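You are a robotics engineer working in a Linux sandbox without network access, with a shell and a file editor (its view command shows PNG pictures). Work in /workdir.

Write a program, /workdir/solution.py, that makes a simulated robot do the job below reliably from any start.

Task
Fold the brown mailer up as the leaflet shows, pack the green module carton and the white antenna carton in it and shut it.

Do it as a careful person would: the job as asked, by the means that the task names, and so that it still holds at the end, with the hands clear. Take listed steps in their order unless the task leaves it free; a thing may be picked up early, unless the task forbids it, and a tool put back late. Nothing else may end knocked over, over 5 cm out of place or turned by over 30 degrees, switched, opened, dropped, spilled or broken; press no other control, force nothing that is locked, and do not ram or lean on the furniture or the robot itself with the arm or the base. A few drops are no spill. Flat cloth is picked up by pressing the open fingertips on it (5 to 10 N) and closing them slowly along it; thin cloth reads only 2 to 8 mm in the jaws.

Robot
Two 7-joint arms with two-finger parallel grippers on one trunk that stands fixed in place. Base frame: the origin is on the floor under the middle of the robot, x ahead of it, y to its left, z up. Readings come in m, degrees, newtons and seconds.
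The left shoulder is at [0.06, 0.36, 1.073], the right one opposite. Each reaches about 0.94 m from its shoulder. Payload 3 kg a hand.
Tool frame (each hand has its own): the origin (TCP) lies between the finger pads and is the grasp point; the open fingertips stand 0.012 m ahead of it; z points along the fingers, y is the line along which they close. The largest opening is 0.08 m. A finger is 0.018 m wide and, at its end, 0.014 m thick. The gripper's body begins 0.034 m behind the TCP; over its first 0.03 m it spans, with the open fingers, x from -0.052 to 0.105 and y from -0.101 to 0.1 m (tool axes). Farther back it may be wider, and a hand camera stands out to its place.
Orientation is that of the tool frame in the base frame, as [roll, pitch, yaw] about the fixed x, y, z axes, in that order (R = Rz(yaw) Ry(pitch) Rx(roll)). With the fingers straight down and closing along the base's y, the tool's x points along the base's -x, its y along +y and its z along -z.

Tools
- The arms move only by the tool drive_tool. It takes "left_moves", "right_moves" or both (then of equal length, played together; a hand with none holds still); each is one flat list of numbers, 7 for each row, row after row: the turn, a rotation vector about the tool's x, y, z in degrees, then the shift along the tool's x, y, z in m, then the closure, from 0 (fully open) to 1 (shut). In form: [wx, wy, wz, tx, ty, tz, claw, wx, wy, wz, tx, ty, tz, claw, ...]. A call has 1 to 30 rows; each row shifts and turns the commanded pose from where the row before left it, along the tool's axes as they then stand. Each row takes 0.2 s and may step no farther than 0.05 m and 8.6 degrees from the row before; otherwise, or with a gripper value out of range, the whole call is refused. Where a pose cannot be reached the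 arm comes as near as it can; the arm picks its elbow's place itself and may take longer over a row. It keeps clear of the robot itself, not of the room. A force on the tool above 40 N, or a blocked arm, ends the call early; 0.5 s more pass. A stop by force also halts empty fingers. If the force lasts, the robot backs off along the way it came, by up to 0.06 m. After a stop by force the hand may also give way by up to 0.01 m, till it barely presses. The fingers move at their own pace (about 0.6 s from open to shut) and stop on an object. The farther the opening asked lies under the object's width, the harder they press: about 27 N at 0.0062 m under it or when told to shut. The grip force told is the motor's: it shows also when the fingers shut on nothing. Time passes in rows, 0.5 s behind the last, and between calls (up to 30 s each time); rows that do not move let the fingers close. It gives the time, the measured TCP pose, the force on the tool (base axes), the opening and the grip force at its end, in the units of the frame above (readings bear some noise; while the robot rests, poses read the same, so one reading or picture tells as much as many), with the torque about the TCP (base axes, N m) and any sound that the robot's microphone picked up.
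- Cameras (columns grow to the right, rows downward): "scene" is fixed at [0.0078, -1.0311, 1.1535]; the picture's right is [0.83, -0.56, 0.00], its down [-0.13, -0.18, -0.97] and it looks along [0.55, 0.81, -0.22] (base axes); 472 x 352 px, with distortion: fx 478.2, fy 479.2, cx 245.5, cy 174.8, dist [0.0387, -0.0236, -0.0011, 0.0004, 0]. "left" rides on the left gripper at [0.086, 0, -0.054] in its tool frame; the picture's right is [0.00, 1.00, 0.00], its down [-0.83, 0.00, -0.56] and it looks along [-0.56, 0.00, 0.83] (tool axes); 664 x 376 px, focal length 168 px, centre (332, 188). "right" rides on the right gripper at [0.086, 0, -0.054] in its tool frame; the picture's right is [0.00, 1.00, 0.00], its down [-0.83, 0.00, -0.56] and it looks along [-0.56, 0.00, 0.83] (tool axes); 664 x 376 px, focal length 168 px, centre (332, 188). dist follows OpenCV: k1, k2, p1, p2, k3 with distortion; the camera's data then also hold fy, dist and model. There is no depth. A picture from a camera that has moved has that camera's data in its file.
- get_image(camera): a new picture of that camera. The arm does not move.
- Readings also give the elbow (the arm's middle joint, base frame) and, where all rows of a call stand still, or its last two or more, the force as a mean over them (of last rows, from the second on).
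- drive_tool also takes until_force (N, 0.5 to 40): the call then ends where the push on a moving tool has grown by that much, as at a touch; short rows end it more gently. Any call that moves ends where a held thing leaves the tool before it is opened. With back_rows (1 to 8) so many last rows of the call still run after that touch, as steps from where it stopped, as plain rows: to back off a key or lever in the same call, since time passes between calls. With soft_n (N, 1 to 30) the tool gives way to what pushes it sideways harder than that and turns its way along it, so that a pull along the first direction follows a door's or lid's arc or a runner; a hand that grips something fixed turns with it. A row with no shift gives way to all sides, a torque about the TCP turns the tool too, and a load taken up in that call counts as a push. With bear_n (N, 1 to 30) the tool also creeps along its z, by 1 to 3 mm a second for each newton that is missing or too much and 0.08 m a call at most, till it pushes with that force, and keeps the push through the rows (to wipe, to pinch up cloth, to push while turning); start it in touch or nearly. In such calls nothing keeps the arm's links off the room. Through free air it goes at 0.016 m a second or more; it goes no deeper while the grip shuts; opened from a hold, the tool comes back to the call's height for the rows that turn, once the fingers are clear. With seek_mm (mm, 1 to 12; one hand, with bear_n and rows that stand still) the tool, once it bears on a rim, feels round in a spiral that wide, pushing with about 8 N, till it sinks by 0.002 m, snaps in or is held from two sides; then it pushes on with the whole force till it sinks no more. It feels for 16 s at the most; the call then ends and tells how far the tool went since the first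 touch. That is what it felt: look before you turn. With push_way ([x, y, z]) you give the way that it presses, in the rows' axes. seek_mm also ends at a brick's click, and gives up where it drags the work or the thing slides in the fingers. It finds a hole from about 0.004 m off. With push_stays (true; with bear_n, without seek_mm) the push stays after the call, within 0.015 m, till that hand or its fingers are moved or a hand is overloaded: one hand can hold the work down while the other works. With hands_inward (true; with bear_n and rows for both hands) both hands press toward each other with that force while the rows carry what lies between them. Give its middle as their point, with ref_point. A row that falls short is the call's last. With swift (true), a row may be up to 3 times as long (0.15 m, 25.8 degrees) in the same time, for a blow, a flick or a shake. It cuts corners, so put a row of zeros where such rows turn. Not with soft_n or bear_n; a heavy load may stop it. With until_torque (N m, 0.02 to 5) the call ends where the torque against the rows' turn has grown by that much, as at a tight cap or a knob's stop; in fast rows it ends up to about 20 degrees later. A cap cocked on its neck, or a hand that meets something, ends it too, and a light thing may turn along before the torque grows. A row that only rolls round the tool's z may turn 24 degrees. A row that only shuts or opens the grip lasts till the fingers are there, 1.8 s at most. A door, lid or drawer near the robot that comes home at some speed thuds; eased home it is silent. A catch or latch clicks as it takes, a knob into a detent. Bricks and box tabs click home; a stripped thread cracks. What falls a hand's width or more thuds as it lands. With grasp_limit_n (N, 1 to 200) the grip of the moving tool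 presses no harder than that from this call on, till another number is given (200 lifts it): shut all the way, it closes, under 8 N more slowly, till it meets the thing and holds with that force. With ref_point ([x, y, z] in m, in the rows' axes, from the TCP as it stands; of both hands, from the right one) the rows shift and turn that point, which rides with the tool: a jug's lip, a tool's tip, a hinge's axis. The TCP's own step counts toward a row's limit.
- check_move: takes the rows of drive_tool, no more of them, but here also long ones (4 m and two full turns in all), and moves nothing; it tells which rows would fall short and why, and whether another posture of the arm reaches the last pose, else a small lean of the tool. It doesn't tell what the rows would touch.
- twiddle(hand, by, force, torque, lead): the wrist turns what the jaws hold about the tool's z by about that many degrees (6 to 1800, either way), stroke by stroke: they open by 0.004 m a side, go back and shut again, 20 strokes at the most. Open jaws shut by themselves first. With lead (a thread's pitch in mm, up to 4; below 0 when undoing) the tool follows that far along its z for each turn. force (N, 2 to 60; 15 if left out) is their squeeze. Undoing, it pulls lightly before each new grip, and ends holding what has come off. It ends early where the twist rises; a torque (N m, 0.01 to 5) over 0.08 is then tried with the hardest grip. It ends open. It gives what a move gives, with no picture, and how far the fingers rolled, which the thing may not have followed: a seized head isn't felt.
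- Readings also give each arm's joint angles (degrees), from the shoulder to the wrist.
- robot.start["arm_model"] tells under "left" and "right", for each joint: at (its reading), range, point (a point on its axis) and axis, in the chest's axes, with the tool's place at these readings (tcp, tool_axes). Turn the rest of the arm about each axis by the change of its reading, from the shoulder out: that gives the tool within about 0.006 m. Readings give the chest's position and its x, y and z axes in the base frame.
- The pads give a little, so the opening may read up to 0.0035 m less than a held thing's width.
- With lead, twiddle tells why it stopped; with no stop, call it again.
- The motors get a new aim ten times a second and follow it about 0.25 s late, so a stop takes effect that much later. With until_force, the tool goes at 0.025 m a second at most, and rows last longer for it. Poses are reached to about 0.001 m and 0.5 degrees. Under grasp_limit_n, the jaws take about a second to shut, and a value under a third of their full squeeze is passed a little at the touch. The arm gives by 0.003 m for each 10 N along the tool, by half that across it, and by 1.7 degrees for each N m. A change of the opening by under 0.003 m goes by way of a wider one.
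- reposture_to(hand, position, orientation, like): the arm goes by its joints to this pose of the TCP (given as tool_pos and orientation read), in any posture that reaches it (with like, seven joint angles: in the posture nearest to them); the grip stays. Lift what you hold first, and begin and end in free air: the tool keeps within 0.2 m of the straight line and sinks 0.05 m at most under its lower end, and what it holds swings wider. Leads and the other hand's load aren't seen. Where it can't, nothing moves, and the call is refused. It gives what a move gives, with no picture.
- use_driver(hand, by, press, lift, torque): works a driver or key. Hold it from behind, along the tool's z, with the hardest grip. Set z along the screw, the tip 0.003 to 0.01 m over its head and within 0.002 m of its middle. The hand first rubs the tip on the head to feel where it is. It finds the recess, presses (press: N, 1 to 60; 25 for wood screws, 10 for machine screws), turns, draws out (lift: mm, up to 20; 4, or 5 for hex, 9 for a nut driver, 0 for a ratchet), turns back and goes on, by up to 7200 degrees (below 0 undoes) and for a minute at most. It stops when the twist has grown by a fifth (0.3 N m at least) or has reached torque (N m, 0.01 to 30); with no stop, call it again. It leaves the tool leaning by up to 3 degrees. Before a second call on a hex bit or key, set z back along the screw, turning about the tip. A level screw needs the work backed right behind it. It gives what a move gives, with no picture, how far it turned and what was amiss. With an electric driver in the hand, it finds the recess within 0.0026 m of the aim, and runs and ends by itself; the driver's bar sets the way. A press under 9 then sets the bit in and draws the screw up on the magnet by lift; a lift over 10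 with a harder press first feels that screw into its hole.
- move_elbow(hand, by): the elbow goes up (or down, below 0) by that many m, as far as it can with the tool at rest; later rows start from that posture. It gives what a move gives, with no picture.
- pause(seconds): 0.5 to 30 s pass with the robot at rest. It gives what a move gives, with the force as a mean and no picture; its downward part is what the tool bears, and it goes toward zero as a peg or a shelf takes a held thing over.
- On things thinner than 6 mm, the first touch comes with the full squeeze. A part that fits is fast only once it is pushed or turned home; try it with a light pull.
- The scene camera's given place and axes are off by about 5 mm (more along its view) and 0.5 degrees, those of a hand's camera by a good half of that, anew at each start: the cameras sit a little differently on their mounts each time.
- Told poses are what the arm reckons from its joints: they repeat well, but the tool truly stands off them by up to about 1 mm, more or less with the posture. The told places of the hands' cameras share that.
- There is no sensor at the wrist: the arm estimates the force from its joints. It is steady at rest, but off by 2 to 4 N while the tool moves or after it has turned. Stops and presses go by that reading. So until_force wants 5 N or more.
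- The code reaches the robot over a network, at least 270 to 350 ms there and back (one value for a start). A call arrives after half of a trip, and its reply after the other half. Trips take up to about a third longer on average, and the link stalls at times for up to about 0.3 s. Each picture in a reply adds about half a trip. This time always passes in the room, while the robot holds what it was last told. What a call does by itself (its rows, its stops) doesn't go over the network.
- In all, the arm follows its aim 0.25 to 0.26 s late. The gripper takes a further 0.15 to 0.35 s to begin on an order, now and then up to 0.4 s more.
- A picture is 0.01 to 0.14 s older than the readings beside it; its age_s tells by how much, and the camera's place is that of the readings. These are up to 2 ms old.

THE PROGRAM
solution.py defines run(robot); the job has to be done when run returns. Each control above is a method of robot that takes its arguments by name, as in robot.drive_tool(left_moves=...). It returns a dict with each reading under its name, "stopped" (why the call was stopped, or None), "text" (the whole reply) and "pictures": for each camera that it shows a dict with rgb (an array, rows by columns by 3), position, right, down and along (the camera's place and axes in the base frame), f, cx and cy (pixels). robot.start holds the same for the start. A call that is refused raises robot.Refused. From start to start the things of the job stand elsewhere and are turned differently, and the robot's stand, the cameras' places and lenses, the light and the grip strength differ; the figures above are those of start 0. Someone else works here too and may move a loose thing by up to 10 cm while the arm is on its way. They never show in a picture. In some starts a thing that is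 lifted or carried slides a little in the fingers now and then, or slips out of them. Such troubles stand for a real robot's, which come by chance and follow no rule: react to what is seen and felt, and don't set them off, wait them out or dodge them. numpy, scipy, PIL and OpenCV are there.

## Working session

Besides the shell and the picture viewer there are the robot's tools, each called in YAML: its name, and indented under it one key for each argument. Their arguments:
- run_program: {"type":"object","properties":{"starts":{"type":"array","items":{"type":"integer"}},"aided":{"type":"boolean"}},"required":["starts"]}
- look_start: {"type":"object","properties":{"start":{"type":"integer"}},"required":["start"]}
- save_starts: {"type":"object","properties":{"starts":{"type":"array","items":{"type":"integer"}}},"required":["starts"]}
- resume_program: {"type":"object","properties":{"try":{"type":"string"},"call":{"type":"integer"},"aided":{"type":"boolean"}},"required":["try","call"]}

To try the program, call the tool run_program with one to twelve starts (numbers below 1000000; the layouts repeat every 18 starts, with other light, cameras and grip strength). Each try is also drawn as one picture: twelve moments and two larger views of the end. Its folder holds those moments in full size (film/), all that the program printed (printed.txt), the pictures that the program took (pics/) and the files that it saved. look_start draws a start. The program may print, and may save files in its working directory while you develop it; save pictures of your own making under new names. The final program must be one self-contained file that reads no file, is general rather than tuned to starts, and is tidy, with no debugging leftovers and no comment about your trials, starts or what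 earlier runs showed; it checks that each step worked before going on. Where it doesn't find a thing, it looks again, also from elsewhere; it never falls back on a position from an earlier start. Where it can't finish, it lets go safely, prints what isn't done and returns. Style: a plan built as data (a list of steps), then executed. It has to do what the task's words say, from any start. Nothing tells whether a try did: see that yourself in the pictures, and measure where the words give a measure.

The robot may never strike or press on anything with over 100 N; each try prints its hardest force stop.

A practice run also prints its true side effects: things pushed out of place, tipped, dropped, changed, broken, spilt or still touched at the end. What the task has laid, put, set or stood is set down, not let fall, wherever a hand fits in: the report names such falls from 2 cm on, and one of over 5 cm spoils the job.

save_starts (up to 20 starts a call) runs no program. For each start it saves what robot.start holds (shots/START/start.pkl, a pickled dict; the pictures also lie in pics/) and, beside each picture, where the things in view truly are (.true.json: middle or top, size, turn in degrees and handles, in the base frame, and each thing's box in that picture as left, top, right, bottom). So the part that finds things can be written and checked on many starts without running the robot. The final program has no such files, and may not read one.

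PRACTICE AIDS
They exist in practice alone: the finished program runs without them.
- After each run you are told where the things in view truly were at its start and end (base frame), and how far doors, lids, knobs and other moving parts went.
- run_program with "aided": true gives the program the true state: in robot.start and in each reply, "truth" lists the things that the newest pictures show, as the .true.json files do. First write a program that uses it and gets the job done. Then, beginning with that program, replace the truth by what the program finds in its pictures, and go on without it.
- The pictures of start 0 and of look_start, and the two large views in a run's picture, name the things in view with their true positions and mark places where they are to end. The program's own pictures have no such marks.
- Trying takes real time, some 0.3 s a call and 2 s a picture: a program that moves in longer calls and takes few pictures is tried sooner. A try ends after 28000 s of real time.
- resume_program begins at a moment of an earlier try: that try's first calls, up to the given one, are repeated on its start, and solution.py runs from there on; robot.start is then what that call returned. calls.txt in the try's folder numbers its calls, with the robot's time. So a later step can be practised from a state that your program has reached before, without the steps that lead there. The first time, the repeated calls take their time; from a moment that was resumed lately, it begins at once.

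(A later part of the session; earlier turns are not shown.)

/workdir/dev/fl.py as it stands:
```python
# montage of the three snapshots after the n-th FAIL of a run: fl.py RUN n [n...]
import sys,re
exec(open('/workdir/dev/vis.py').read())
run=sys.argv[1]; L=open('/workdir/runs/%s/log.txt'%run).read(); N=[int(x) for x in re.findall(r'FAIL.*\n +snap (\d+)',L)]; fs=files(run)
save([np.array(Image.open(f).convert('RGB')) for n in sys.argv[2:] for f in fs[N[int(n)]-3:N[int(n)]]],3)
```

run_program:
  starts: [3012,3013,3014,3015,3016,3017,3019,3023]
  aided: true

```text
start 3012: the program ran to its end; ended at 1285 s after 619 calls; force stops 0; side effects: none; picture: runs/080_start3012/film.png
truly, at the start (base frame, m): brown mailer middle [0.65, -0.063, 0.741], turned 161.0 degrees; green module carton middle [0.745, 0.304, 0.749], turned 111.0 degrees; brown mailer inside top [0.648, -0.067, 0.743], turned 161.0 degrees; white antenna carton middle [0.714, -0.39, 0.749], turned 102.0 degrees; brown mailer lid middle [0.59, -0.238, 0.741], turned to 0.0 degrees (shut 90.0, open 0.0); brown mailer tuck flap middle [0.561, -0.32, 0.741], turned to -0.0 degrees (shut 90.0, open 0.0); brown mailer left lid wing middle [0.694, -0.274, 0.741], turned to 0.0 degrees (shut 90.0, open 0.0); brown mailer right lid wing middle [0.485, -0.203, 0.741], turned to 0.0 degrees (shut 90.0, open 0.0); brown mailer back wall middle [0.619, -0.151, 0.741], turned to -0.0 degrees (shut 90.0, open 0.0); brown mailer right front ear middle [0.564, 0.063, 0.741], turned to -0.0 degrees (shut 90.0, open 0.0); brown mailer left back ear middle [0.736, -0.19, 0.741], turned to 0.0 degrees (shut 90.0, open 0.0); brown mailer right back ear middle [0.504, -0.11, 0.741],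 turned to 0.0 degrees (shut 90.0, open 0.0); brown mailer right wall top middle [0.494, -0.009, 0.741], turned to 0.0 degrees (shut 90.0, open 0.0); brown mailer front wall middle [0.68, 0.025, 0.741], turned to 0.0 degrees (shut 90.0, open 0.0); brown mailer right inner wall middle [0.461, 0.002, 0.741], turned to 0.0 degrees (shut 90.0, open 0.0); brown mailer right outer wall middle [0.527, -0.021, 0.741], turned to 0.0 degrees (shut 90.0, open 0.0)
truly, at the end (base frame, m): brown mailer middle [0.465, 0.017, 0.741], turned -91.0 degrees; brown mailer left wall top middle [0.468, 0.112, 0.805], turned to 90.4 degrees (shut 90.0, open 0.0); blue test plug middle [0.709, 0.405, 0.746], turned 90.0 degrees; brown mailer left outer wall middle [0.468, 0.115, 0.773], turned to 89.6 degrees (shut 90.0, open 0.0); brown mailer left inner wall middle [0.467, 0.108, 0.773], turned to 88.9 degrees (shut 90.0, open 0.0); blue test plug middle [0.709, 0.445, 0.746], turned 90.0 degrees; brown mailer right wall top middle [0.463, -0.079, 0.804], turned to 90.8 degrees (shut 90.0, open 0.0); grey test plug middle [0.709, 0.465, 0.746], turned 90.0 degrees; brown mailer right outer wall middle [0.463, -0.082, 0.773], turned to 89.6 degrees (shut 90.0, open 0.0); grey test plug middle [0.709, 0.505, 0.746], turned 90.0 degrees; black test plug middle [0.709, 0.525, 0.746], turned 90.0 degrees; brown mailer lid middle [0.466, 0.017, 0.803], turned to 90.4 degrees (shut 90.0, open 0.0); brown mailer back wall middle [0.526, 0.015, 0.773], turned to 91.2 degrees (shut 90.0, open 0.0); blue test lead middle [0.83, 0.425, 0.743]; black test plug middle [0.709, 0.565, 0.746], turned 90.0 degrees; brown mailer front wall middle [0.403, 0.018, 0.773], turned to 89.1 degrees (shut 90.0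, open 0.0)
truly, parts that move: brown mailer lid turns from 90 (shut) to 0 (open) degrees: 0 at the start, -1.4 to 90.4 on the way, 90.4 at the end; brown mailer tuck flap turns from 90 (shut) to 0 (open) degrees: -0 at the start, -1 to 111.5 on the way, 89.2 at the end; brown mailer left lid wing turns from 90 (shut) to 0 (open) degrees: 0 at the start, -1.5 to 172 on the way, 101.1 at the end; brown mailer right lid wing turns from 90 (shut) to 0 (open) degrees: 0 at the start, -1.5 to 172 on the way, 96.4 at the end; brown mailer back wall turns from 90 (shut) to 0 (open) degrees: -0 at the start, -0.4 to 152.3 on the way, 91.2 at the end; brown mailer right front ear turns from 90 (shut) to 0 (open) degrees: -0 at the start, -47 to 172 on the way, 89.5 at the end; brown mailer left back ear turns from 90 (shut) to 0 (open) degrees: 0 at the start, -45.3 to 171.5 on the way, 89.6 at the end; brown mailer right back ear turns from 90 (shut) to 0 (open) degrees: 0 at the start, -45.3 to 172 on the way, 89.6 at the end

start 3013: the program ran to its end; ended at 1204 s after 556 calls; force stops 0; side effects: none; picture: runs/080_start3013/film.png
truly, at the start (base frame, m): brown mailer middle [0.639, -0.016, 0.741], turned 59.0 degrees; green module carton middle [0.729, 0.291, 0.749], turned 126.0 degrees; brown mailer inside top [0.635, -0.014, 0.743], turned 59.0 degrees; white antenna carton middle [0.776, -0.305, 0.749], turned -127.0 degrees; brown mailer left inner wall middle [0.537, -0.187, 0.741], turned to 0.0 degrees (shut 90.0, open 0.0); brown mailer left wall top middle [0.555, -0.158, 0.741], turned to 0.0 degrees (shut 90.0, open 0.0); brown mailer left outer wall middle [0.572, -0.128, 0.741], turned to 0.0 degrees (shut 90.0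, open 0.0); brown mailer left front ear middle [0.655, -0.168, 0.741], turned to -0.0 degrees (shut 90.0, open 0.0); brown mailer left back ear middle [0.497, -0.075, 0.741], turned to 0.0 degrees (shut 90.0, open 0.0); blue test plug middle [0.709, 0.405, 0.746], turned 90.0 degrees; brown mailer right lid wing middle [0.535, 0.173, 0.741], turned to 0.0 degrees (shut 90.0, open 0.0); blue test plug middle [0.709, 0.445, 0.746], turned 90.0 degrees; brown mailer left lid wing middle [0.423, -0.017, 0.741], turned to 0.0 degrees (shut 90.0, open 0.0); brown mailer right back ear middle [0.622, 0.136, 0.741], turned to 0.0 degrees (shut 90.0, open 0.0); grey test plug middle [0.709, 0.465, 0.746], turned 90.0 degrees; brown mailer front wall middle [0.718, -0.063, 0.741], turned to 0.0 degrees (shut 90.0, open 0.0)
truly, at the end (base frame, m): brown mailer right wall top middle [0.46, -0.114, 0.805], turned to 88.6 degrees (shut 90.0, open 0.0); blue test plug middle [0.709, 0.405, 0.746], turned 90.0 degrees; brown mailer right outer wall middle [0.46, -0.117, 0.773], turned to 89.6 degrees (shut 90.0, open 0.0); blue test plug middle [0.709, 0.445, 0.746], turned 90.0 degrees; brown mailer left wall top middle [0.464, 0.077, 0.805], turned to 88.9 degrees (shut 90.0, open 0.0); grey test plug middle [0.709, 0.465, 0.746], turned 90.0 degrees; brown mailer left outer wall middle [0.464, 0.08, 0.773], turned to 89.6 degrees (shut 90.0, open 0.0); brown mailer left inner wall middle [0.464, 0.073, 0.774], turned to 90.4 degrees (shut 90.0, open 0.0); grey test plug middle [0.709, 0.505, 0.746], turned 90.0 degrees; black test plug middle [0.709, 0.525, 0.746], turned 90.0 degrees; brown mailer back wall middle [0.523, -0.02, 0.773], turned to 91.1 degrees (shut 90.0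, open 0.0); brown mailer lid middle [0.462, -0.019, 0.802], turned to 91.1 degrees (shut 90.0, open 0.0); red test plug middle [0.709, -0.55, 0.746], turned 90.0 degrees; blue test lead middle [0.83, 0.425, 0.743]; brown mailer front wall middle [0.4, -0.017, 0.773], turned to 89.2 degrees (shut 90.0, open 0.0); red test plug middle [0.709, -0.59, 0.746], turned 90.0 degrees
truly, parts that move: brown mailer left inner wall turns from 90 (shut) to 0 (open) degrees: 0 at the start, 0 to 108.8 on the way, 90.4 at the end; brown mailer left wall top turns from 90 (shut) to 0 (open) degrees: 0 at the start, -0.5 to 90.4 on the way, 88.9 at the end; brown mailer left outer wall turns from 90 (shut) to 0 (open) degrees: 0 at the start, -2.9 to 90.4 on the way, 89.6 at the end; brown mailer left front ear turns from 90 (shut) to 0 (open) degrees: -0 at the start, -51 to 172 on the way, 89.5 at the end; brown mailer left back ear turns from 90 (shut) to 0 (open) degrees: 0 at the start, -44 to 172 on the way, 89.6 at the end; brown mailer right lid wing turns from 90 (shut) to 0 (open) degrees: 0 at the start, -1.5 to 168.7 on the way, 96.6 at the end; brown mailer left lid wing turns from 90 (shut) to 0 (open) degrees: 0 at the start, -1.5 to 170.4 on the way, 97.7 at the end; brown mailer right back ear turns from 90 (shut) to 0 (open) degrees: 0 at the start, -44 to 172 on the way, 89.5 at the end

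start 3014: the program ran to its end; ended at 1144 s after 534 calls; force stops 0; side effects: none; picture: runs/080_start3014/film.png
truly, at the start (base frame, m): brown mailer middle [0.656, -0.016, 0.741], turned 48.0 degrees; green module carton middle [0.647, 0.475, 0.749], turned -102.0 degrees; brown mailer inside top [0.653, -0.014, 0.743], turned 48.0 degrees; white antenna carton middle [0.671, -0.29, 0.749], turned -129.0 degrees; brown mailer left front ear middle [0.643, -0.169, 0.741], turned to -0.0 degrees (shut 90.0, open 0.0); brown mailer left inner wall middle [0.524, -0.165, 0.741], turned to 0.0 degrees (shut 90.0, open 0.0); brown mailer left wall top middle [0.546, -0.139, 0.741], turned to 0.0 degrees (shut 90.0, open 0.0); red test plug middle [0.659, -0.4, 0.746], turned 90.0 degrees; brown mailer left outer wall middle [0.57, -0.113, 0.741], turned to 0.0 degrees (shut 90.0, open 0.0); brown mailer tuck flap middle [0.454, 0.165, 0.741], turned to -0.0 degrees (shut 90.0, open 0.0); red test plug middle [0.659, -0.44, 0.746], turned 90.0 degrees; brown mailer right lid wing middle [0.592, 0.19, 0.741], turned to 0.0 degrees (shut 90.0, open 0.0); yellow test plug middle [0.659, -0.46, 0.746], turned 90.0 degrees; brown mailer lid middle [0.519, 0.107, 0.741], turned to 0.0 degrees (shut 90.0, open 0.0); brown mailer front wall middle [0.726, -0.078, 0.741], turned to 0.0 degrees (shut 90.0, open 0.0); red test lead middle [0.781, -0.42, 0.743]
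truly, at the end (base frame, m): red test plug middle [0.659, -0.4, 0.746], turned 90.0 degrees; red test plug middle [0.659, -0.44, 0.746], turned 90.0 degrees; brown mailer right wall top middle [0.466, -0.11, 0.805], turned to 89.4 degrees (shut 90.0, open 0.0); brown mailer right outer wall middle [0.466, -0.113, 0.773], turned to 89.6 degrees (shut 90.0, open 0.0); brown mailer right lid wing middle [0.466, -0.099, 0.779], turned to 96.3 degrees (shut 90.0, open 0.0); brown mailer left wall top middle [0.464, 0.081, 0.805], turned to 88.8 degrees (shut 90.0, open 0.0); brown mailer left outer wall middle [0.463, 0.084, 0.773], turned to 89.6 degrees (shut 90.0, open 0.0); brown mailer left inner wall middle [0.464, 0.077, 0.774], turned to 90.5 degrees (shut 90.0, open 0.0); red test lead middle [0.781, -0.42, 0.743]; blue test plug middle [0.659, 0.555, 0.746], turned 90.0 degrees; brown mailer lid middle [0.465, -0.014, 0.802], turned to 91.1 degrees (shut 90.0, open 0.0); brown mailer back wall middle [0.526, -0.014, 0.773], turned to 91.1 degrees (shut 90.0, open 0.0); yellow test lead middle [0.781, -0.48, 0.743]; blue test plug middle [0.659, 0.595, 0.746], turned 90.0 degrees; brown mailer front wall middle [0.403, -0.015, 0.773], turned to 89.2 degrees (shut 90.0, open 0.0); grey test plug middle [0.659, 0.615, 0.746], turned 90.0 degrees
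truly, parts that move: brown mailer left front ear turns from 90 (shut) to 0 (open) degrees: -0 at the start, -46 to 172 on the way, 89.5 at the end; brown mailer left inner wall turns from 90 (shut) to 0 (open) degrees: 0 at the start, 0 to 109.2 on the way, 90.5 at the end; brown mailer left wall top turns from 90 (shut) to 0 (open) degrees: 0 at the start, -0.6 to 89.8 on the way, 88.8 at the end; brown mailer left outer wall turns from 90 (shut) to 0 (open) degrees: 0 at the start, -2.9 to 90.4 on the way, 89.6 at the end; brown mailer tuck flap turns from 90 (shut) to 0 (open) degrees: -0 at the start, -1.7 to 109.5 on the way, 88.5 at the end; brown mailer right lid wing turns from 90 (shut) to 0 (open) degrees: 0 at the start, -1.8 to 172 on the way, 96.3 at the end; brown mailer lid turns from 90 (shut) to 0 (open) degrees: 0 at the start, -1.1 to 91.1 on the way, 91.1 at the end; brown mailer front wall turns from 90 (shut) to 0 (open) degrees: 0 at the start, 0 to 152.7 on the way, 89.2 at the end

start 3015: the program ran to its end; ended at 1325 s after 659 calls; force stops 0; side effects: none; picture: runs/080_start3015/film.png
truly, at the start (base frame, m): brown mailer middle [0.63, -0.004, 0.741], turned 91.0 degrees; green module carton middle [0.492, 0.286, 0.749], turned -90.0 degrees; brown mailer inside top [0.626, -0.004, 0.743], turned 91.0 degrees; white antenna carton middle [0.707, -0.391, 0.749], turned 34.0 degrees; brown mailer right inner wall middle [0.625, 0.195, 0.741], turned to 0.0 degrees (shut 90.0, open 0.0); brown mailer right wall top middle [0.626, 0.161, 0.741], turned to 0.0 degrees (shut 90.0, open 0.0); blue test plug middle [0.609, 0.405, 0.746], turned 90.0 degrees; brown mailer right outer wall middle [0.627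, 0.126, 0.741], turned to 0.0 degrees (shut 90.0, open 0.0); brown mailer right back ear middle [0.535, 0.116, 0.741], turned to 0.0 degrees (shut 90.0, open 0.0); brown mailer left inner wall middle [0.635, -0.203, 0.741], turned to 0.0 degrees (shut 90.0, open 0.0); blue test plug middle [0.609, 0.445, 0.746], turned 90.0 degrees; brown mailer left wall top middle [0.634, -0.169, 0.741], turned to 0.0 degrees (shut 90.0, open 0.0); brown mailer right lid wing middle [0.442, 0.102, 0.741], turned to 0.0 degrees (shut 90.0, open 0.0); brown mailer right front ear middle [0.718, 0.121, 0.741], turned to -0.0 degrees (shut 90.0, open 0.0); grey test plug middle [0.609, 0.465, 0.746], turned 90.0 degrees; brown mailer left back ear middle [0.541, -0.128, 0.741], turned to 0.0 degrees (shut 90.0, open 0.0)
truly, at the end (base frame, m): blue test plug middle [0.609, 0.405, 0.746], turned 90.0 degrees; blue test plug middle [0.609, 0.445, 0.746], turned 90.0 degrees; brown mailer left wall top middle [0.475, 0.112, 0.805], turned to 89.4 degrees (shut 90.0, open 0.0); grey test plug middle [0.609, 0.465, 0.746], turned 90.0 degrees; brown mailer left outer wall middle [0.475, 0.116, 0.773], turned to 89.6 degrees (shut 90.0, open 0.0); brown mailer left inner wall middle [0.475, 0.109, 0.774], turned to 90.0 degrees (shut 90.0, open 0.0); brown mailer right wall top middle [0.475, -0.078, 0.805], turned to 88.4 degrees (shut 90.0, open 0.0); grey test plug middle [0.609, 0.505, 0.746], turned 90.0 degrees; blue test lead middle [0.73, 0.425, 0.743]; brown mailer right outer wall middle [0.475, -0.081, 0.773], turned to 89.6 degrees (shut 90.0, open 0.0); brown mailer right inner wall middle [0.475, -0.074, 0.774], turned to 90.9 degrees (shut 90.0, open 0.0); red test plug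 middle [0.609, -0.55, 0.746], turned 90.0 degrees; grey test lead middle [0.73, 0.485, 0.743]; brown mailer lid middle [0.475, 0.017, 0.802], turned to 90.7 degrees (shut 90.0, open 0.0); brown mailer back wall middle [0.536, 0.017, 0.773], turned to 91.2 degrees (shut 90.0, open 0.0); red test plug middle [0.609, -0.59, 0.746], turned 90.0 degrees
truly, parts that move: brown mailer right inner wall turns from 90 (shut) to 0 (open) degrees: 0 at the start, -0.1 to 109.2 on the way, 90.9 at the end; brown mailer right wall top turns from 90 (shut) to 0 (open) degrees: 0 at the start, -0.5 to 99 on the way, 88.4 at the end; brown mailer right outer wall turns from 90 (shut) to 0 (open) degrees: 0 at the start, -0.1 to 90.4 on the way, 89.6 at the end; brown mailer right back ear turns from 90 (shut) to 0 (open) degrees: 0 at the start, -40.3 to 172 on the way, 89.5 at the end; brown mailer left inner wall turns from 90 (shut) to 0 (open) degrees: 0 at the start, 0 to 108.7 on the way, 90 at the end; brown mailer left wall top turns from 90 (shut) to 0 (open) degrees: 0 at the start, -0.6 to 99.2 on the way, 89.4 at the end; brown mailer right lid wing turns from 90 (shut) to 0 (open) degrees: 0 at the start, -1.5 to 170.5 on the way, 97.4 at the end; brown mailer right front ear turns from 90 (shut) to 0 (open) degrees: -0 at the start, -48.4 to 172 on the way, 89.6 at the end

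start 3016: the program ran to its end; ended at 1351 s after 703 calls; force stops 1, the hardest at 44 N; side effects: none; picture: runs/080_start3016/film.png
truly, at the start (base frame, m): brown mailer middle [0.549, 0.049, 0.741], turned -82.0 degrees; green module carton middle [0.723, 0.378, 0.749], turned -56.0 degrees; brown mailer inside top [0.553, 0.049, 0.743], turned -82.0 degrees; white antenna carton middle [0.593, -0.333, 0.749], turned 87.0 degrees; brown mailer right inner wall middle [0.577, -0.149, 0.741], turned to 0.0 degrees (shut 90.0, open 0.0); brown mailer left inner wall middle [0.522, 0.246, 0.741], turned to 0.0 degrees (shut 90.0, open 0.0); brown mailer right wall top middle [0.572, -0.115, 0.741], turned to 0.0 degrees (shut 90.0, open 0.0); blue test plug middle [0.659, 0.455, 0.746], turned 90.0 degrees; brown mailer left wall top middle [0.527, 0.212, 0.741], turned to 0.0 degrees (shut 90.0, open 0.0); brown mailer right outer wall middle [0.567, -0.08, 0.741], turned to 0.0 degrees (shut 90.0, open 0.0); brown mailer left back ear middle [0.623, 0.183, 0.741], turned to 0.0 degrees (shut 90.0, open 0.0); brown mailer left outer wall middle [0.532, 0.178, 0.741], turned to 0.0 degrees (shut 90.0, open 0.0); blue test plug middle [0.659, 0.495, 0.746], turned 90.0 degrees; brown mailer right back ear middle [0.657, -0.06, 0.741], turned to 0.0 degrees (shut 90.0, open 0.0); grey test plug middle [0.659, 0.515, 0.746], turned 90.0 degrees; brown mailer right front ear middle [0.475, -0.085, 0.741], turned to -0.0 degrees (shut 90.0, open 0.0)
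truly, at the end (base frame, m): brown mailer middle [0.491, -0.003, 0.741], turned -83.0 degrees; green module carton middle [0.491, 0.031, 0.752], turned 6.0 degrees; white antenna carton middle [0.498, -0.035, 0.752], turned 7.0 degrees; brown mailer left lid wing middle [0.547, 0.115, 0.865], turned to -1.0 degrees (shut 90.0, open 0.0); brown mailer right lid wing middle [0.547, -0.081, 0.867], turned to 98.0 degrees (shut 90.0, open 0.0); brown mailer right wall top middle [0.502, -0.098, 0.805], turned to 87.4 degrees (shut 90.0, open 0.0); brown mailer left wall top middle [0.48, 0.091, 0.805], turned to 90.0 degrees (shut 90.0, open 0.0); brown mailer right outer wall middle [0.503, -0.101, 0.773], turned to 89.5 degrees (shut 90.0, open 0.0); brown mailer left back ear middle [0.515, 0.096, 0.773], turned to 89.5 degrees (shut 90.0, open 0.0); brown mailer right inner wall middle [0.502, -0.094, 0.774], turned to 92.0 degrees (shut 90.0, open 0.0); brown mailer left outer wall middle [0.479, 0.095, 0.773], turned to 89.5 degrees (shut 90.0, open 0.0); brown mailer left inner wall middle [0.48, 0.088, 0.774], turned to 89.3 degrees (shut 90.0, open 0.0); red test plug middle [0.659, -0.5, 0.746], turned 90.0 degrees; brown mailer tuck flap middle [0.543, 0.003, 0.942], turned to 53.4 degrees (shut 90.0, open 0.0); brown mailer lid middle [0.56, 0.005, 0.864], turned to -0.7 degrees (shut 90.0, open 0.0); red test plug middle [0.659, -0.54, 0.746], turned 90.0 degrees
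truly, parts that move: brown mailer right inner wall turns from 90 (shut) to 0 (open) degrees: 0 at the start, -0.1 to 109.5 on the way, 92 at the end; brown mailer left inner wall turns from 90 (shut) to 0 (open) degrees: 0 at the start, -0.2 to 103.4 on the way, 89.3 at the end; brown mailer right wall top turns from 90 (shut) to 0 (open) degrees: 0 at the start, -0.5 to 99.3 on the way, 87.4 at the end; brown mailer left wall top turns from 90 (shut) to 0 (open) degrees: 0 at the start, -0.5 to 90.9 on the way, 90 at the end; brown mailer right outer wall turns from 90 (shut) to 0 (open) degrees: 0 at the start, 0 to 90.4 on the way, 89.5 at the end; brown mailer left back ear turns from 90 (shut) to 0 (open) degrees: 0 at the start, -40.3 to 171.5 on the way, 89.5 at the end; brown mailer left outer wall turns from 90 (shut) to 0 (open) degrees: 0 at the start, -3.4 to 90.4 on the way, 89.5 at the end; brown mailer right back ear turns from 90 (shut) to 0 (open) degrees: 0 at the start, -40.3 to 172 on the way, 89.5 at the end

start 3017: the program ran to its end; ended at 1293 s after 644 calls; force stops 0; side effects: none; picture: runs/080_start3017/film.png
truly, at the start (base frame, m): brown mailer middle [0.557, 0.126, 0.741], turned -152.0 degrees; green module carton middle [0.462, 0.33, 0.749], turned 138.0 degrees; brown mailer inside top [0.559, 0.122, 0.743], turned -152.0 degrees; white antenna carton middle [0.419, -0.148, 0.749], turned -172.0 degrees; brown mailer right lid wing middle [0.546, -0.09, 0.741], turned to 0.0 degrees (shut 90.0, open 0.0); brown mailer right back ear middle [0.491, -0.013, 0.741], turned to 0.0 degrees (shut 90.0, open 0.0); brown mailer front wall middle [0.514, 0.208, 0.741], turned to 0.0 degrees (shut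 90.0, open 0.0); brown mailer lid middle [0.643, -0.038, 0.741], turned to 0.0 degrees (shut 90.0, open 0.0); brown mailer tuck flap middle [0.684, -0.115, 0.741], turned to -0.0 degrees (shut 90.0, open 0.0); brown mailer right front ear middle [0.406, 0.15, 0.741], turned to -0.0 degrees (shut 90.0, open 0.0); brown mailer back wall middle [0.6, 0.043, 0.741], turned to -0.0 degrees (shut 90.0, open 0.0); brown mailer left front ear middle [0.623, 0.264, 0.741], turned to -0.0 degrees (shut 90.0, open 0.0); brown mailer right wall top middle [0.411, 0.049, 0.741], turned to 0.0 degrees (shut 90.0, open 0.0); brown mailer right outer wall middle [0.442, 0.065, 0.741], turned to 0.0 degrees (shut 90.0, open 0.0); brown mailer right inner wall middle [0.381, 0.033, 0.741], turned to 0.0 degrees (shut 90.0, open 0.0); blue test plug middle [0.609, 0.505, 0.746], turned 90.0 degrees
truly, at the end (base frame, m): red test plug middle [0.609, -0.45, 0.746], turned 90.0 degrees; brown mailer left wall top middle [0.484, 0.109, 0.805], turned to 87.5 degrees (shut 90.0, open 0.0); brown mailer left outer wall middle [0.484, 0.113, 0.773], turned to 89.6 degrees (shut 90.0, open 0.0); red test plug middle [0.609, -0.49, 0.746], turned 90.0 degrees; brown mailer left inner wall middle [0.484, 0.106, 0.774], turned to 91.8 degrees (shut 90.0, open 0.0); brown mailer right wall top middle [0.487, -0.081, 0.805], turned to 88.6 degrees (shut 90.0, open 0.0); blue test plug middle [0.609, 0.505, 0.746], turned 90.0 degrees; brown mailer right outer wall middle [0.488, -0.084, 0.773], turned to 89.6 degrees (shut 90.0, open 0.0); yellow test plug middle [0.609, -0.51, 0.746], turned 90.0 degrees; brown mailer right inner wall middle [0.487, -0.077, 0.774], turned to 90.7 degrees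 (shut 90.0, open 0.0); red test lead middle [0.731, -0.47, 0.743]; blue test plug middle [0.609, 0.545, 0.746], turned 90.0 degrees; yellow test plug middle [0.609, -0.55, 0.746], turned 90.0 degrees; grey test plug middle [0.609, 0.565, 0.746], turned 90.0 degrees; green test plug middle [0.609, -0.57, 0.746], turned 90.0 degrees; brown mailer lid middle [0.486, 0.014, 0.802], turned to 91.0 degrees (shut 90.0, open 0.0)
truly, parts that move: brown mailer right lid wing turns from 90 (shut) to 0 (open) degrees: 0 at the start, -1.5 to 171.5 on the way, 101 at the end; brown mailer right back ear turns from 90 (shut) to 0 (open) degrees: 0 at the start, -40.4 to 172 on the way, 89.5 at the end; brown mailer front wall turns from 90 (shut) to 0 (open) degrees: 0 at the start, 0 to 153.4 on the way, 89.1 at the end; brown mailer lid turns from 90 (shut) to 0 (open) degrees: 0 at the start, -1.5 to 91 on the way, 91 at the end; brown mailer tuck flap turns from 90 (shut) to 0 (open) degrees: -0 at the start, -1 to 114.2 on the way, 88.6 at the end; brown mailer right front ear turns from 90 (shut) to 0 (open) degrees: -0 at the start, -48.7 to 172 on the way, 89.5 at the end; brown mailer back wall turns from 90 (shut) to 0 (open) degrees: -0 at the start, -0 to 151 on the way, 91.2 at the end; brown mailer left front ear turns from 90 (shut) to 0 (open) degrees: -0 at the start, -48.7 to 172 on the way, 89.5 at the end

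start 3019: the program ran to its end; ended at 1270 s after 618 calls; force stops 0; side effects: none; picture: runs/080_start3019/film.png
truly, at the start (base frame, m): brown mailer middle [0.489, 0.06, 0.741], turned -98.0 degrees; green module carton middle [0.572, 0.392, 0.749], turned -149.0 degrees; brown mailer inside top [0.493, 0.06, 0.743], turned -98.0 degrees; white antenna carton middle [0.644, -0.159, 0.749], turned 165.0 degrees; brown mailer right outer wall middle [0.471, -0.069, 0.741], turned to 0.0 degrees (shut 90.0, open 0.0); brown mailer right wall top middle [0.466, -0.103, 0.741], turned to 0.0 degrees (shut 90.0, open 0.0); brown mailer right inner wall middle [0.461, -0.137, 0.741], turned to 0.0 degrees (shut 90.0, open 0.0); brown mailer right back ear middle [0.563, -0.074, 0.741], turned to 0.0 degrees (shut 90.0, open 0.0); brown mailer left inner wall middle [0.518, 0.257, 0.741], turned to 0.0 degrees (shut 90.0, open 0.0); brown mailer left wall top middle [0.513, 0.223, 0.741], turned to 0.0 degrees (shut 90.0, open 0.0); brown mailer right front ear middle [0.381, -0.048, 0.741], turned to -0.0 degrees (shut 90.0, open 0.0); brown mailer left outer wall middle [0.508, 0.189, 0.741], turned to 0.0 degrees (shut 90.0, open 0.0); brown mailer left back ear middle [0.598, 0.168, 0.741], turned to 0.0 degrees (shut 90.0, open 0.0); brown mailer left front ear middle [0.416, 0.194, 0.741], turned to -0.0 degrees (shut 90.0, open 0.0); brown mailer back wall middle [0.581, 0.047, 0.741], turned to -0.0 degrees (shut 90.0, open 0.0); brown mailer front wall middle [0.397, 0.073, 0.741], turned to 0.0 degrees (shut 90.0, open 0.0)
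truly, at the end (base frame, m): brown mailer left wall top middle [0.462, 0.114, 0.804], turned to 90.9 degrees (shut 90.0, open 0.0); brown mailer left outer wall middle [0.462, 0.117, 0.773], turned to 89.6 degrees (shut 90.0, open 0.0); brown mailer left inner wall middle [0.461, 0.11, 0.773], turned to 88.4 degrees (shut 90.0, open 0.0); brown mailer right wall top middle [0.46, -0.077, 0.805], turned to 89.3 degrees (shut 90.0, open 0.0); blue test plug middle [0.659, 0.505, 0.746], turned 90.0 degrees; brown mailer right outer wall middle [0.46, -0.08, 0.773], turned to 89.6 degrees (shut 90.0, open 0.0); brown mailer right inner wall middle [0.46, -0.073, 0.774], turned to 90.0 degrees (shut 90.0, open 0.0); blue test plug middle [0.659, 0.545, 0.746], turned 90.0 degrees; brown mailer back wall middle [0.522, 0.018, 0.773], turned to 91.1 degrees (shut 90.0, open 0.0); brown mailer lid middle [0.461, 0.018, 0.802], turned to 91.1 degrees (shut 90.0, open 0.0); red test lead middle [0.781, -0.47, 0.743]; grey test plug middle [0.659, 0.565, 0.746], turned 90.0 degrees; blue test lead middle [0.78, 0.525, 0.743]; brown mailer front wall middle [0.399, 0.019, 0.773], turned to 89.3 degrees (shut 90.0, open 0.0); grey test plug middle [0.659, 0.605, 0.746], turned 90.0 degrees; yellow test lead middle [0.781, -0.53, 0.743]
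truly, parts that move: brown mailer right outer wall turns from 90 (shut) to 0 (open) degrees: 0 at the start, -0.2 to 90.4 on the way, 89.6 at the end; brown mailer right wall top turns from 90 (shut) to 0 (open) degrees: 0 at the start, -0.5 to 99.2 on the way, 89.3 at the end; brown mailer right inner wall turns from 90 (shut) to 0 (open) degrees: 0 at the start, -0.5 to 109.5 on the way, 90 at the end; brown mailer right back ear turns from 90 (shut) to 0 (open) degrees: 0 at the start, -44.4 to 172 on the way, 89.5 at the end; brown mailer left inner wall turns from 90 (shut) to 0 (open) degrees: 0 at the start, 0 to 106.5 on the way, 88.4 at the end; brown mailer left wall top turns from 90 (shut) to 0 (open) degrees: 0 at the start, -0.6 to 92 on the way, 90.9 at the end; brown mailer right front ear turns from 90 (shut) to 0 (open) degrees: -0 at the start, -54.8 to 172 on the way, 89.7 at the end; brown mailer left outer wall turns from 90 (shut) to 0 (open) degrees: 0 at the start, -3.9 to 90.4 on the way, 89.6 at the end

start 3023: the program ran to its end; ended at 1288 s after 590 calls; force stops 0; side effects: none; picture: runs/080_start3023/film.png
truly, at the start (base frame, m): brown mailer middle [0.553, 0.015, 0.741], turned -115.0 degrees; green module carton middle [0.656, 0.349, 0.749], turned 47.0 degrees; brown mailer inside top [0.557, 0.014, 0.743], turned -115.0 degrees; white antenna carton middle [0.557, -0.29, 0.749], turned -49.0 degrees; brown mailer left front ear middle [0.521, 0.165, 0.741], turned to -0.0 degrees (shut 90.0, open 0.0); brown mailer right wall top middle [0.485, -0.135, 0.741], turned to 0.0 degrees (shut 90.0, open 0.0); brown mailer right inner wall middle [0.47, -0.166, 0.741], turned to 0.0 degrees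 (shut 90.0, open 0.0); brown mailer right outer wall middle [0.499, -0.103, 0.741], turned to 0.0 degrees (shut 90.0, open 0.0); brown mailer right back ear middle [0.586, -0.134, 0.741], turned to 0.0 degrees (shut 90.0, open 0.0); brown mailer left inner wall middle [0.636, 0.197, 0.741], turned to 0.0 degrees (shut 90.0, open 0.0); brown mailer left wall top middle [0.622, 0.165, 0.741], turned to 0.0 degrees (shut 90.0, open 0.0); brown mailer left outer wall middle [0.607, 0.134, 0.741], turned to 0.0 degrees (shut 90.0, open 0.0); brown mailer right front ear middle [0.419, -0.058, 0.741], turned to -0.0 degrees (shut 90.0, open 0.0); brown mailer front wall middle [0.469, 0.054, 0.741], turned to 0.0 degrees (shut 90.0, open 0.0); brown mailer right lid wing middle [0.676, -0.162, 0.741], turned to 0.0 degrees (shut 90.0, open 0.0); brown mailer back wall middle [0.638, -0.023, 0.741], turned to -0.0 degrees (shut 90.0, open 0.0)
truly, at the end (base frame, m): brown mailer left wall top middle [0.471, 0.114, 0.805], turned to 89.6 degrees (shut 90.0, open 0.0); brown mailer left outer wall middle [0.471, 0.117, 0.773], turned to 89.6 degrees (shut 90.0, open 0.0); brown mailer left inner wall middle [0.471, 0.11, 0.774], turned to 89.8 degrees (shut 90.0, open 0.0); brown mailer right wall top middle [0.476, -0.077, 0.805], turned to 88.7 degrees (shut 90.0, open 0.0); blue test plug middle [0.709, 0.455, 0.746], turned 90.0 degrees; brown mailer right outer wall middle [0.476, -0.08, 0.773], turned to 89.6 degrees (shut 90.0, open 0.0); brown mailer right inner wall middle [0.476, -0.073, 0.774], turned to 90.7 degrees (shut 90.0, open 0.0); blue test plug middle [0.709, 0.495, 0.746], turned 90.0 degrees; grey test plug middle [0.709, 0.515, 0.746], turned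 90.0 degrees; brown mailer lid middle [0.474, 0.019, 0.802], turned to 91.1 degrees (shut 90.0, open 0.0); brown mailer back wall middle [0.534, 0.02, 0.773], turned to 91.1 degrees (shut 90.0, open 0.0); grey test plug middle [0.709, 0.555, 0.746], turned 90.0 degrees; brown mailer front wall middle [0.411, 0.017, 0.773], turned to 89.2 degrees (shut 90.0, open 0.0); black test plug middle [0.709, 0.575, 0.746], turned 90.0 degrees; blue test lead middle [0.83, 0.475, 0.743]; black test plug middle [0.709, 0.615, 0.746], turned 90.0 degrees
truly, parts that move: brown mailer left front ear turns from 90 (shut) to 0 (open) degrees: -0 at the start, -48 to 172 on the way, 89.5 at the end; brown mailer right wall top turns from 90 (shut) to 0 (open) degrees: 0 at the start, -0.6 to 99.3 on the way, 88.7 at the end; brown mailer right inner wall turns from 90 (shut) to 0 (open) degrees: 0 at the start, -0.1 to 108.7 on the way, 90.7 at the end; brown mailer right outer wall turns from 90 (shut) to 0 (open) degrees: 0 at the start, 0 to 90.4 on the way, 89.6 at the end; brown mailer right back ear turns from 90 (shut) to 0 (open) degrees: 0 at the start, -46.1 to 172 on the way, 89.6 at the end; brown mailer left inner wall turns from 90 (shut) to 0 (open) degrees: 0 at the start, 0 to 110.5 on the way, 89.8 at the end; brown mailer left wall top turns from 90 (shut) to 0 (open) degrees: 0 at the start, -0.6 to 90.1 on the way, 89.6 at the end; brown mailer left outer wall turns from 90 (shut) to 0 (open) degrees: 0 at the start, -3.2 to 90.4 on the way, 89.6 at the end
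```

```bash
cd /workdir && cat > dev/ss.sh <<'E'
python3 /workdir/dev/s.py $1 | sed -E 's/among#[0-9]+ True [0-9]+ \[[^]]*\]//g; s/#[0-9]+ ([lr]lw|l)=[-0-9\/]+( [lr]lw=[0-9\/]+)?//g; s/#[0-9]+ [gw]3 0\.[0-9]+ e[0-9]+//g; s/: the force on the tool passed its limit//; s/out of reach, approached as far as the arm can//' | tr -d '\n' | sed -E 's/(\[S[0-9]+\] +)+(\[S[0-9]+\])/\2/g; s/ +/ /g; s/==/\n/g'
E
sh dev/ss.sh 080
```

```text
 080_start3012 last 25 1285.2 15:20 [S5] FAIL INJ r[ 58 -61 110]') [S11] FAIL INJ l[-71 -23 24]') [S18] #31 g1 0.00 e0 [S19] stop@856.2 FAIL stopped in row 13 (right hand): the held thing left the tool; the commanded pose is now the measured one') [S22] FAIL INJ l[-207 54 132] r[220 -30 116]') [S23] FAIL INJ r[ 0 92 194]') [S25] NOTE The mailer is folded, packed and shut.
 080_start3013 last 25 1203.9 15:20 [S11] FAIL INJ l[-152 -77 9]') [S19] #34 w1 0.00 e0 FAIL the white carton is not under the hand') [S21] FAIL INJ r[134 97 125]') [S25] NOTE The mailer is folded, packed and shut.
 080_start3014 last 25 1143.7 15:20 [S8] FAIL INJ r[122 20 31]') [S16] FAIL INJ l[-150 0 104]') [S25] NOTE The mailer is folded, packed and shut.
 080_start3015 last 25 1324.4 15:20 [S1] stop@45.3 FAIL stopped in row 12 (left hand): the held thing left the tool; the commanded pose is now the measured one') [S5] FAIL INJ l[-190 0 4]') [S6] FAIL INJ l[-189 0 13]') [S9] FAIL INJ r[ 95 -21 85]') [S13] FAIL INJ l[-50 -41 81]') [S23] FAIL INJ r[ 0 98 241]') NOTE Trouble in drawing back: right hand : row 3 (row 3: the arm is s NOTE Trouble in drawing back: right hand out of reach, approached as far as the arm can: row 1 (row 1: the arm is s NOTE Trouble in drawing back: right hand out of reach, approached as far as the arm can: row 1 (row 1: the arm is s NOTE Trouble in drawing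 back: right hand out of reach, approached as far as the arm can: row 1 (row 1: the arm is s [S25] NOTE The mailer is folded, packed and shut.
 080_start3016 last 22 1314.1 15:20 [S5] stop@146.1 FAIL stopped in row 4 (right hand) at 44 N #9 ERR -6.1 2.1 -0. [S4] #10 ERR -4.5 1.9 -0.1 0.47 fw=97/49 bw=2/25 FAIL the front wall is not in the jaws') [S2] #14 0.40 #15 ERR -6.3 1.5 0.1 [S4] #18 ERR -4.6 1.2 -0.1 0.49 [S7] FAIL INJ r[ 30 -17 34]') [S18] #38 g1 0.00 e0 stop@897.3 FAIL stopped in row 7 (left hand): the held thing left the tool; the commanded pose is now the measured one') [S18] #45 g1 0.77 e0 [S19] FAIL INJ r[33 3 75]') [S22] stop@1179.0 FAIL stopped in row 19 (left hand): the arm was blocked; the commanded pose is now the measured one') [S22] stop@1216.4 FAIL stopped in row 19 (left hand): the arm was blocked (forearm on something outside); the commanded pose is now the measured one') [S22] stop@1253.6 FAIL stopped in row 19 (left hand): the arm was blocked (forearm on something outside); the commanded pose is now the measured one') stop@1256.9 NOTE Trouble in drawing back: stopped in row 4 (left hand): the arm was blocked; the commanded pose is now the meas [S22] stop@1292.5 FAIL stopped in row 19 (left hand): the arm was blocked (forearm on something outside); the commanded pose is now the measured one') stop@1295.9 NOTE Trouble in drawing back: stopped in row 4 (left hand): the arm was blocked (forearm on something outside); the [S22] stop@1331.6 FAIL stopped in row 19 (left hand): the arm was blocked (forearm on something outside); the commanded pose is now the measured one') stop@1334.8 NOTE Trouble in drawing back: stopped in row 4 (left hand): the arm was blocked (forearm on something outside); the NOTE Not done: fold the left wing; shut the lid; press the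 lid home; end
 080_start3017 last 25 1292.5 15:20 [S5] FAIL INJ r[ 58 10 153]') #11 ERR -11.1 -0.9 0.2 0.49 [S4] #12 0.14 fw=67/33 bw=12/33 FAIL the front wall is not in the jaws') [S11] FAIL INJ l[-154 -66 9]') [S19] FAIL INJ r[ 33 3 111]') [S19] #45 w1 0.00 e0 #46 w1 0.00 e0 #47 w1 0.00 e0 #48 w1 0.00 e0 [S21] FAIL INJ l[-96 -39 42]') [S25] NOTE The mailer is folded, packed and shut.
 080_start3019 last 25 1270.0 15:20 [S7] FAIL INJ r[ 30 -97 72]') #12 lfe=0/-24 [S9] FAIL INJ r[ 52 -54 24]') [S13] FAIL INJ l[-50 -62 45]') [S21] FAIL INJ r[ 51 62 126]') [S23] FAIL INJ l[-193 0 125] r[220 -16 116]') [S25] NOTE The mailer is folded, packed and shut.
 080_start3023 last 25 1287.8 15:20 [S7] FAIL INJ r[ 30 -14 30]') [S10] FAIL INJ l[-94 11 84]') [S18] #31 g1 0.51 e53 [S23] FAIL INJ r[ 0 9 124]') [S25] NOTE The mailer is folded, packed and shut.
```

```bash
cd /workdir && f=runs/080_start3016/log.txt; awk '/^STEP 22/{p++} p==1' $f | cut -c1-260 | sed -n '8,16p'; echo; grep 'see#' $f | sed -n '6,60p' | awk '{printf "%s %s %s %s; ", $1,$2,$3,$4}'; echo; awk '/^STEP 4/{p++} p==1' $f | tail -32 | cut -c1-250; python3 dev/fl.py 080_start3016 0 6
```

```text
1174.0 R 95 -38 42 0 0 -8 0 err [-0.6  0.   5.2] w9.1 | 
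1179.0 L -163 137 124 -265 -80 1 60 err [-74.4 -11.7  21.5  67.3  24.9   0.7] w72.3 |  the left forearm leant on something, up to 39 N hardest press of base, trunk or arm so far: 38 N stopped in row 19 (left hand): the arm was blocked; the commanded pose is no
FAIL Trouble('stopped in row 19 (left hand): the arm was blocked; the commanded pose is now the measured one') [[-73, 55, 71, 134, 9, 28, -209], [36, 20, -4, 145, -12, 8, 36]]
   snap 166 
1186.0 L -297 109 170 -97 -20 3 80 | W=(497,-39,752,8,0) box=(490,-7,741,7,0) the left forearm leant on something, up to 26 N hardest press of base, trunk or arm so far: 38 N
1188.7 reposture -1 [-0.   0.5 -0.3  0.1  0.1  0. ] [2, 6, 1, 136, 31, 42, -112]
1190.3 R 94 -38 47 0 0 -8 46 |  hardest press of base, trunk or arm so far: 38 N
1191.9 R 94 -44 92 0 0 -8 46 |  hardest press of base, trunk or arm so far: 38 N
1196.1 R 298 32 170 83 20 -3 80 |  hardest press of base, trunk or arm so far: 38 N

see#11 [485.8 4.6 -1.5]; see#14 [485.6 4.5 -1.4]; see#15 [471. 0.7 0.3]; see#18 [471.4 -0.5 0.5]; see#19 [472.6 -2.1 0.8]; see#20 [472.4 -1.9 0.4]; see#21 [478.9 -2.1 2.; see#22 [478.8 -1.7 2.; see#23 [481. -1.3 2.3]; see#24 [480.6 -0.4 2.3]; see#25 [480.4 -1. 2.3]; see#26 [480.5 -1.3 2.3]; see#27 [480.4 -1.7 2.4]; see#30 [480.4 -1.6 2.4]; see#31 [480.1 -1.7 2.4]; see#32 [479.7 -1.6 2.1]; see#33 [479.7 -3.1 2.2]; see#34 [479.7 -2.5 2.2]; see#35 [480.4 -1.6 1.6]; see#36 [480.6 -2. 2.1]; see#41 [480.9 -2.2 1.8]; see#42 [480.5 -1.7 2.1]; see#46 [480.7 -2.3 1.9]; see#50 [480.2 -1.7 2.3]; see#51 [489.9 -8.1 7.2]; see#54 [489.7 -7.3 7.6]; see#56 [489.7 -7.3 7.3]; see#57 [490.5 -7.8 7.2]; see#58 [489.7 -9.1 7.3]; see#59 [489.9 -8.9 7.3]; see#60 [490. -7.5 7.3]; see#61 [490.1 -6.9 7.4]; see#62 [490.2 -6.1 7.2]; see#63 [490.3 -5.5 7.3]; see#64 [490.4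 -4.9 7.1]; see#65 [490.4 -4.9 7.2]; see#66 [490.7 -4.2 6.9]; see#67 [490.8 -3.8 7.; see#68 [490.9 -3.3 6.9]; 
84.0 R 58 -133 1 0 0 2 0 | 
85.1 R 58 -132 1 0 0 2 0 | 
86.1 R 58 -131 1 0 0 2 0 err [-0.5 -1.8 -0.2] | 
89.5 R 58 -106 47 0 0 2 0 err [-0.3 -2.9  1.2] L 66 16 1 -180 -14 29 0 err [-0.   5.3  6.8] | box=(477,5,741,-2,0) fw=47
91.7 R 58 -150 47 0 0 2 0 L 66 19 3 -180 -14 29 0 err [0.1 2.3 5.2] | fw=19
92.9 R 58 -150 110 0 0 2 0 | 
97.3 R 58 -114 110 90 0 -27 36 w39.0 | 
98.9 R 58 -114 17 90 0 -27 36 | 
102.8 R 58 -80 37 90 0 -28 36 err [ 0.2 -2.1 -0.5] | fw=42
104.2 R 58 -80 37 90 0 -28 0 err [0.3 0.1 1.4] w2.9 | fw=60
105.6 L 66 19 18 -180 -14 29 0 | 
110.5 L -298 75 170 -88 -20 -1 80 | 
112.7 R 58 -61 41 90 0 0 0 err [-0.2  1.2  2.8] w2.7 | fw=88
STEP 5 raise the back wall 114.1
117.9 L -60 94 70 -180 -21 21 0 | 
119.4 L -60 94 17 -180 -21 21 0 | 
122.0 L -60 94 0 -180 -21 21 0 err [-0.1  0.4  7.3] | 
128.8 R 58 22 158 90 0 0 0 err [ 0.5 -1.6  0.3] w3.8 | box=(505,3,794,-2,57) bw=57 fw=53
131.0 R 58 58 164 90 0 0 0 err [ 0.3 -0.9  2.1] w5.0 | box=(519,2,800,-2,71) bw=71 fw=49 low=2
134.0 R 58 -30 124 90 0 0 0 w2.1 | box=(486,4,775,-2,32) bw=32 fw=66
135.6 L -60 94 24 -180 -21 21 0 | box=(495,4,774,-2,31) fw=60
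137.2 L -200 93 69 -180 -21 21 0 | 
141.7 L -298 75 170 -88 -20 -1 80 | 
144.3 R 58 -61 48 90 0 0 0 err [ 0.4  1.8 10.7] w1.9 27N | box=(481,4,742,-2,0) bw=27 fw=85
146.1 R 58 -61 43 90 0 0 0 err [ 0.5  2.6 16.2] w1.8 |  stopped in row 4 (right hand): the force on the tool passed its limit at 44 N (the readings are from
FAIL Trouble('stopped in row 4 (right hand): the force on the tool passed its limit at 44 N (the readings are from after the stop); the commanded pose is now the measured one' [[10, 7, -8, 135, 32, 42, -113], [17, 19, 21, 143, -21, 20, -31]]
   snap 25 
149.0 R 58 -59 59 90 0 -1 46 | box=(493,4,763,-1,20) fw=51 low=0
150.6 R 58 -59 104 90 0 -1 46 | box=(494,4,769,-2,26)
153.4 R 302 99 170 92 20 1 80 err [ 0.5  0.8 -1.5] | 
155.0 reposture 1 [ 0.2  0.4 -0.1  0.   0.   0.1] [1, 6, 1, 136, 31, 42, -112]
   see#9 [488.2   6.1  -1.6] 0.51 ERR [-6.1  2.1 -0. ] fw=92/? bw=0/? | 
```

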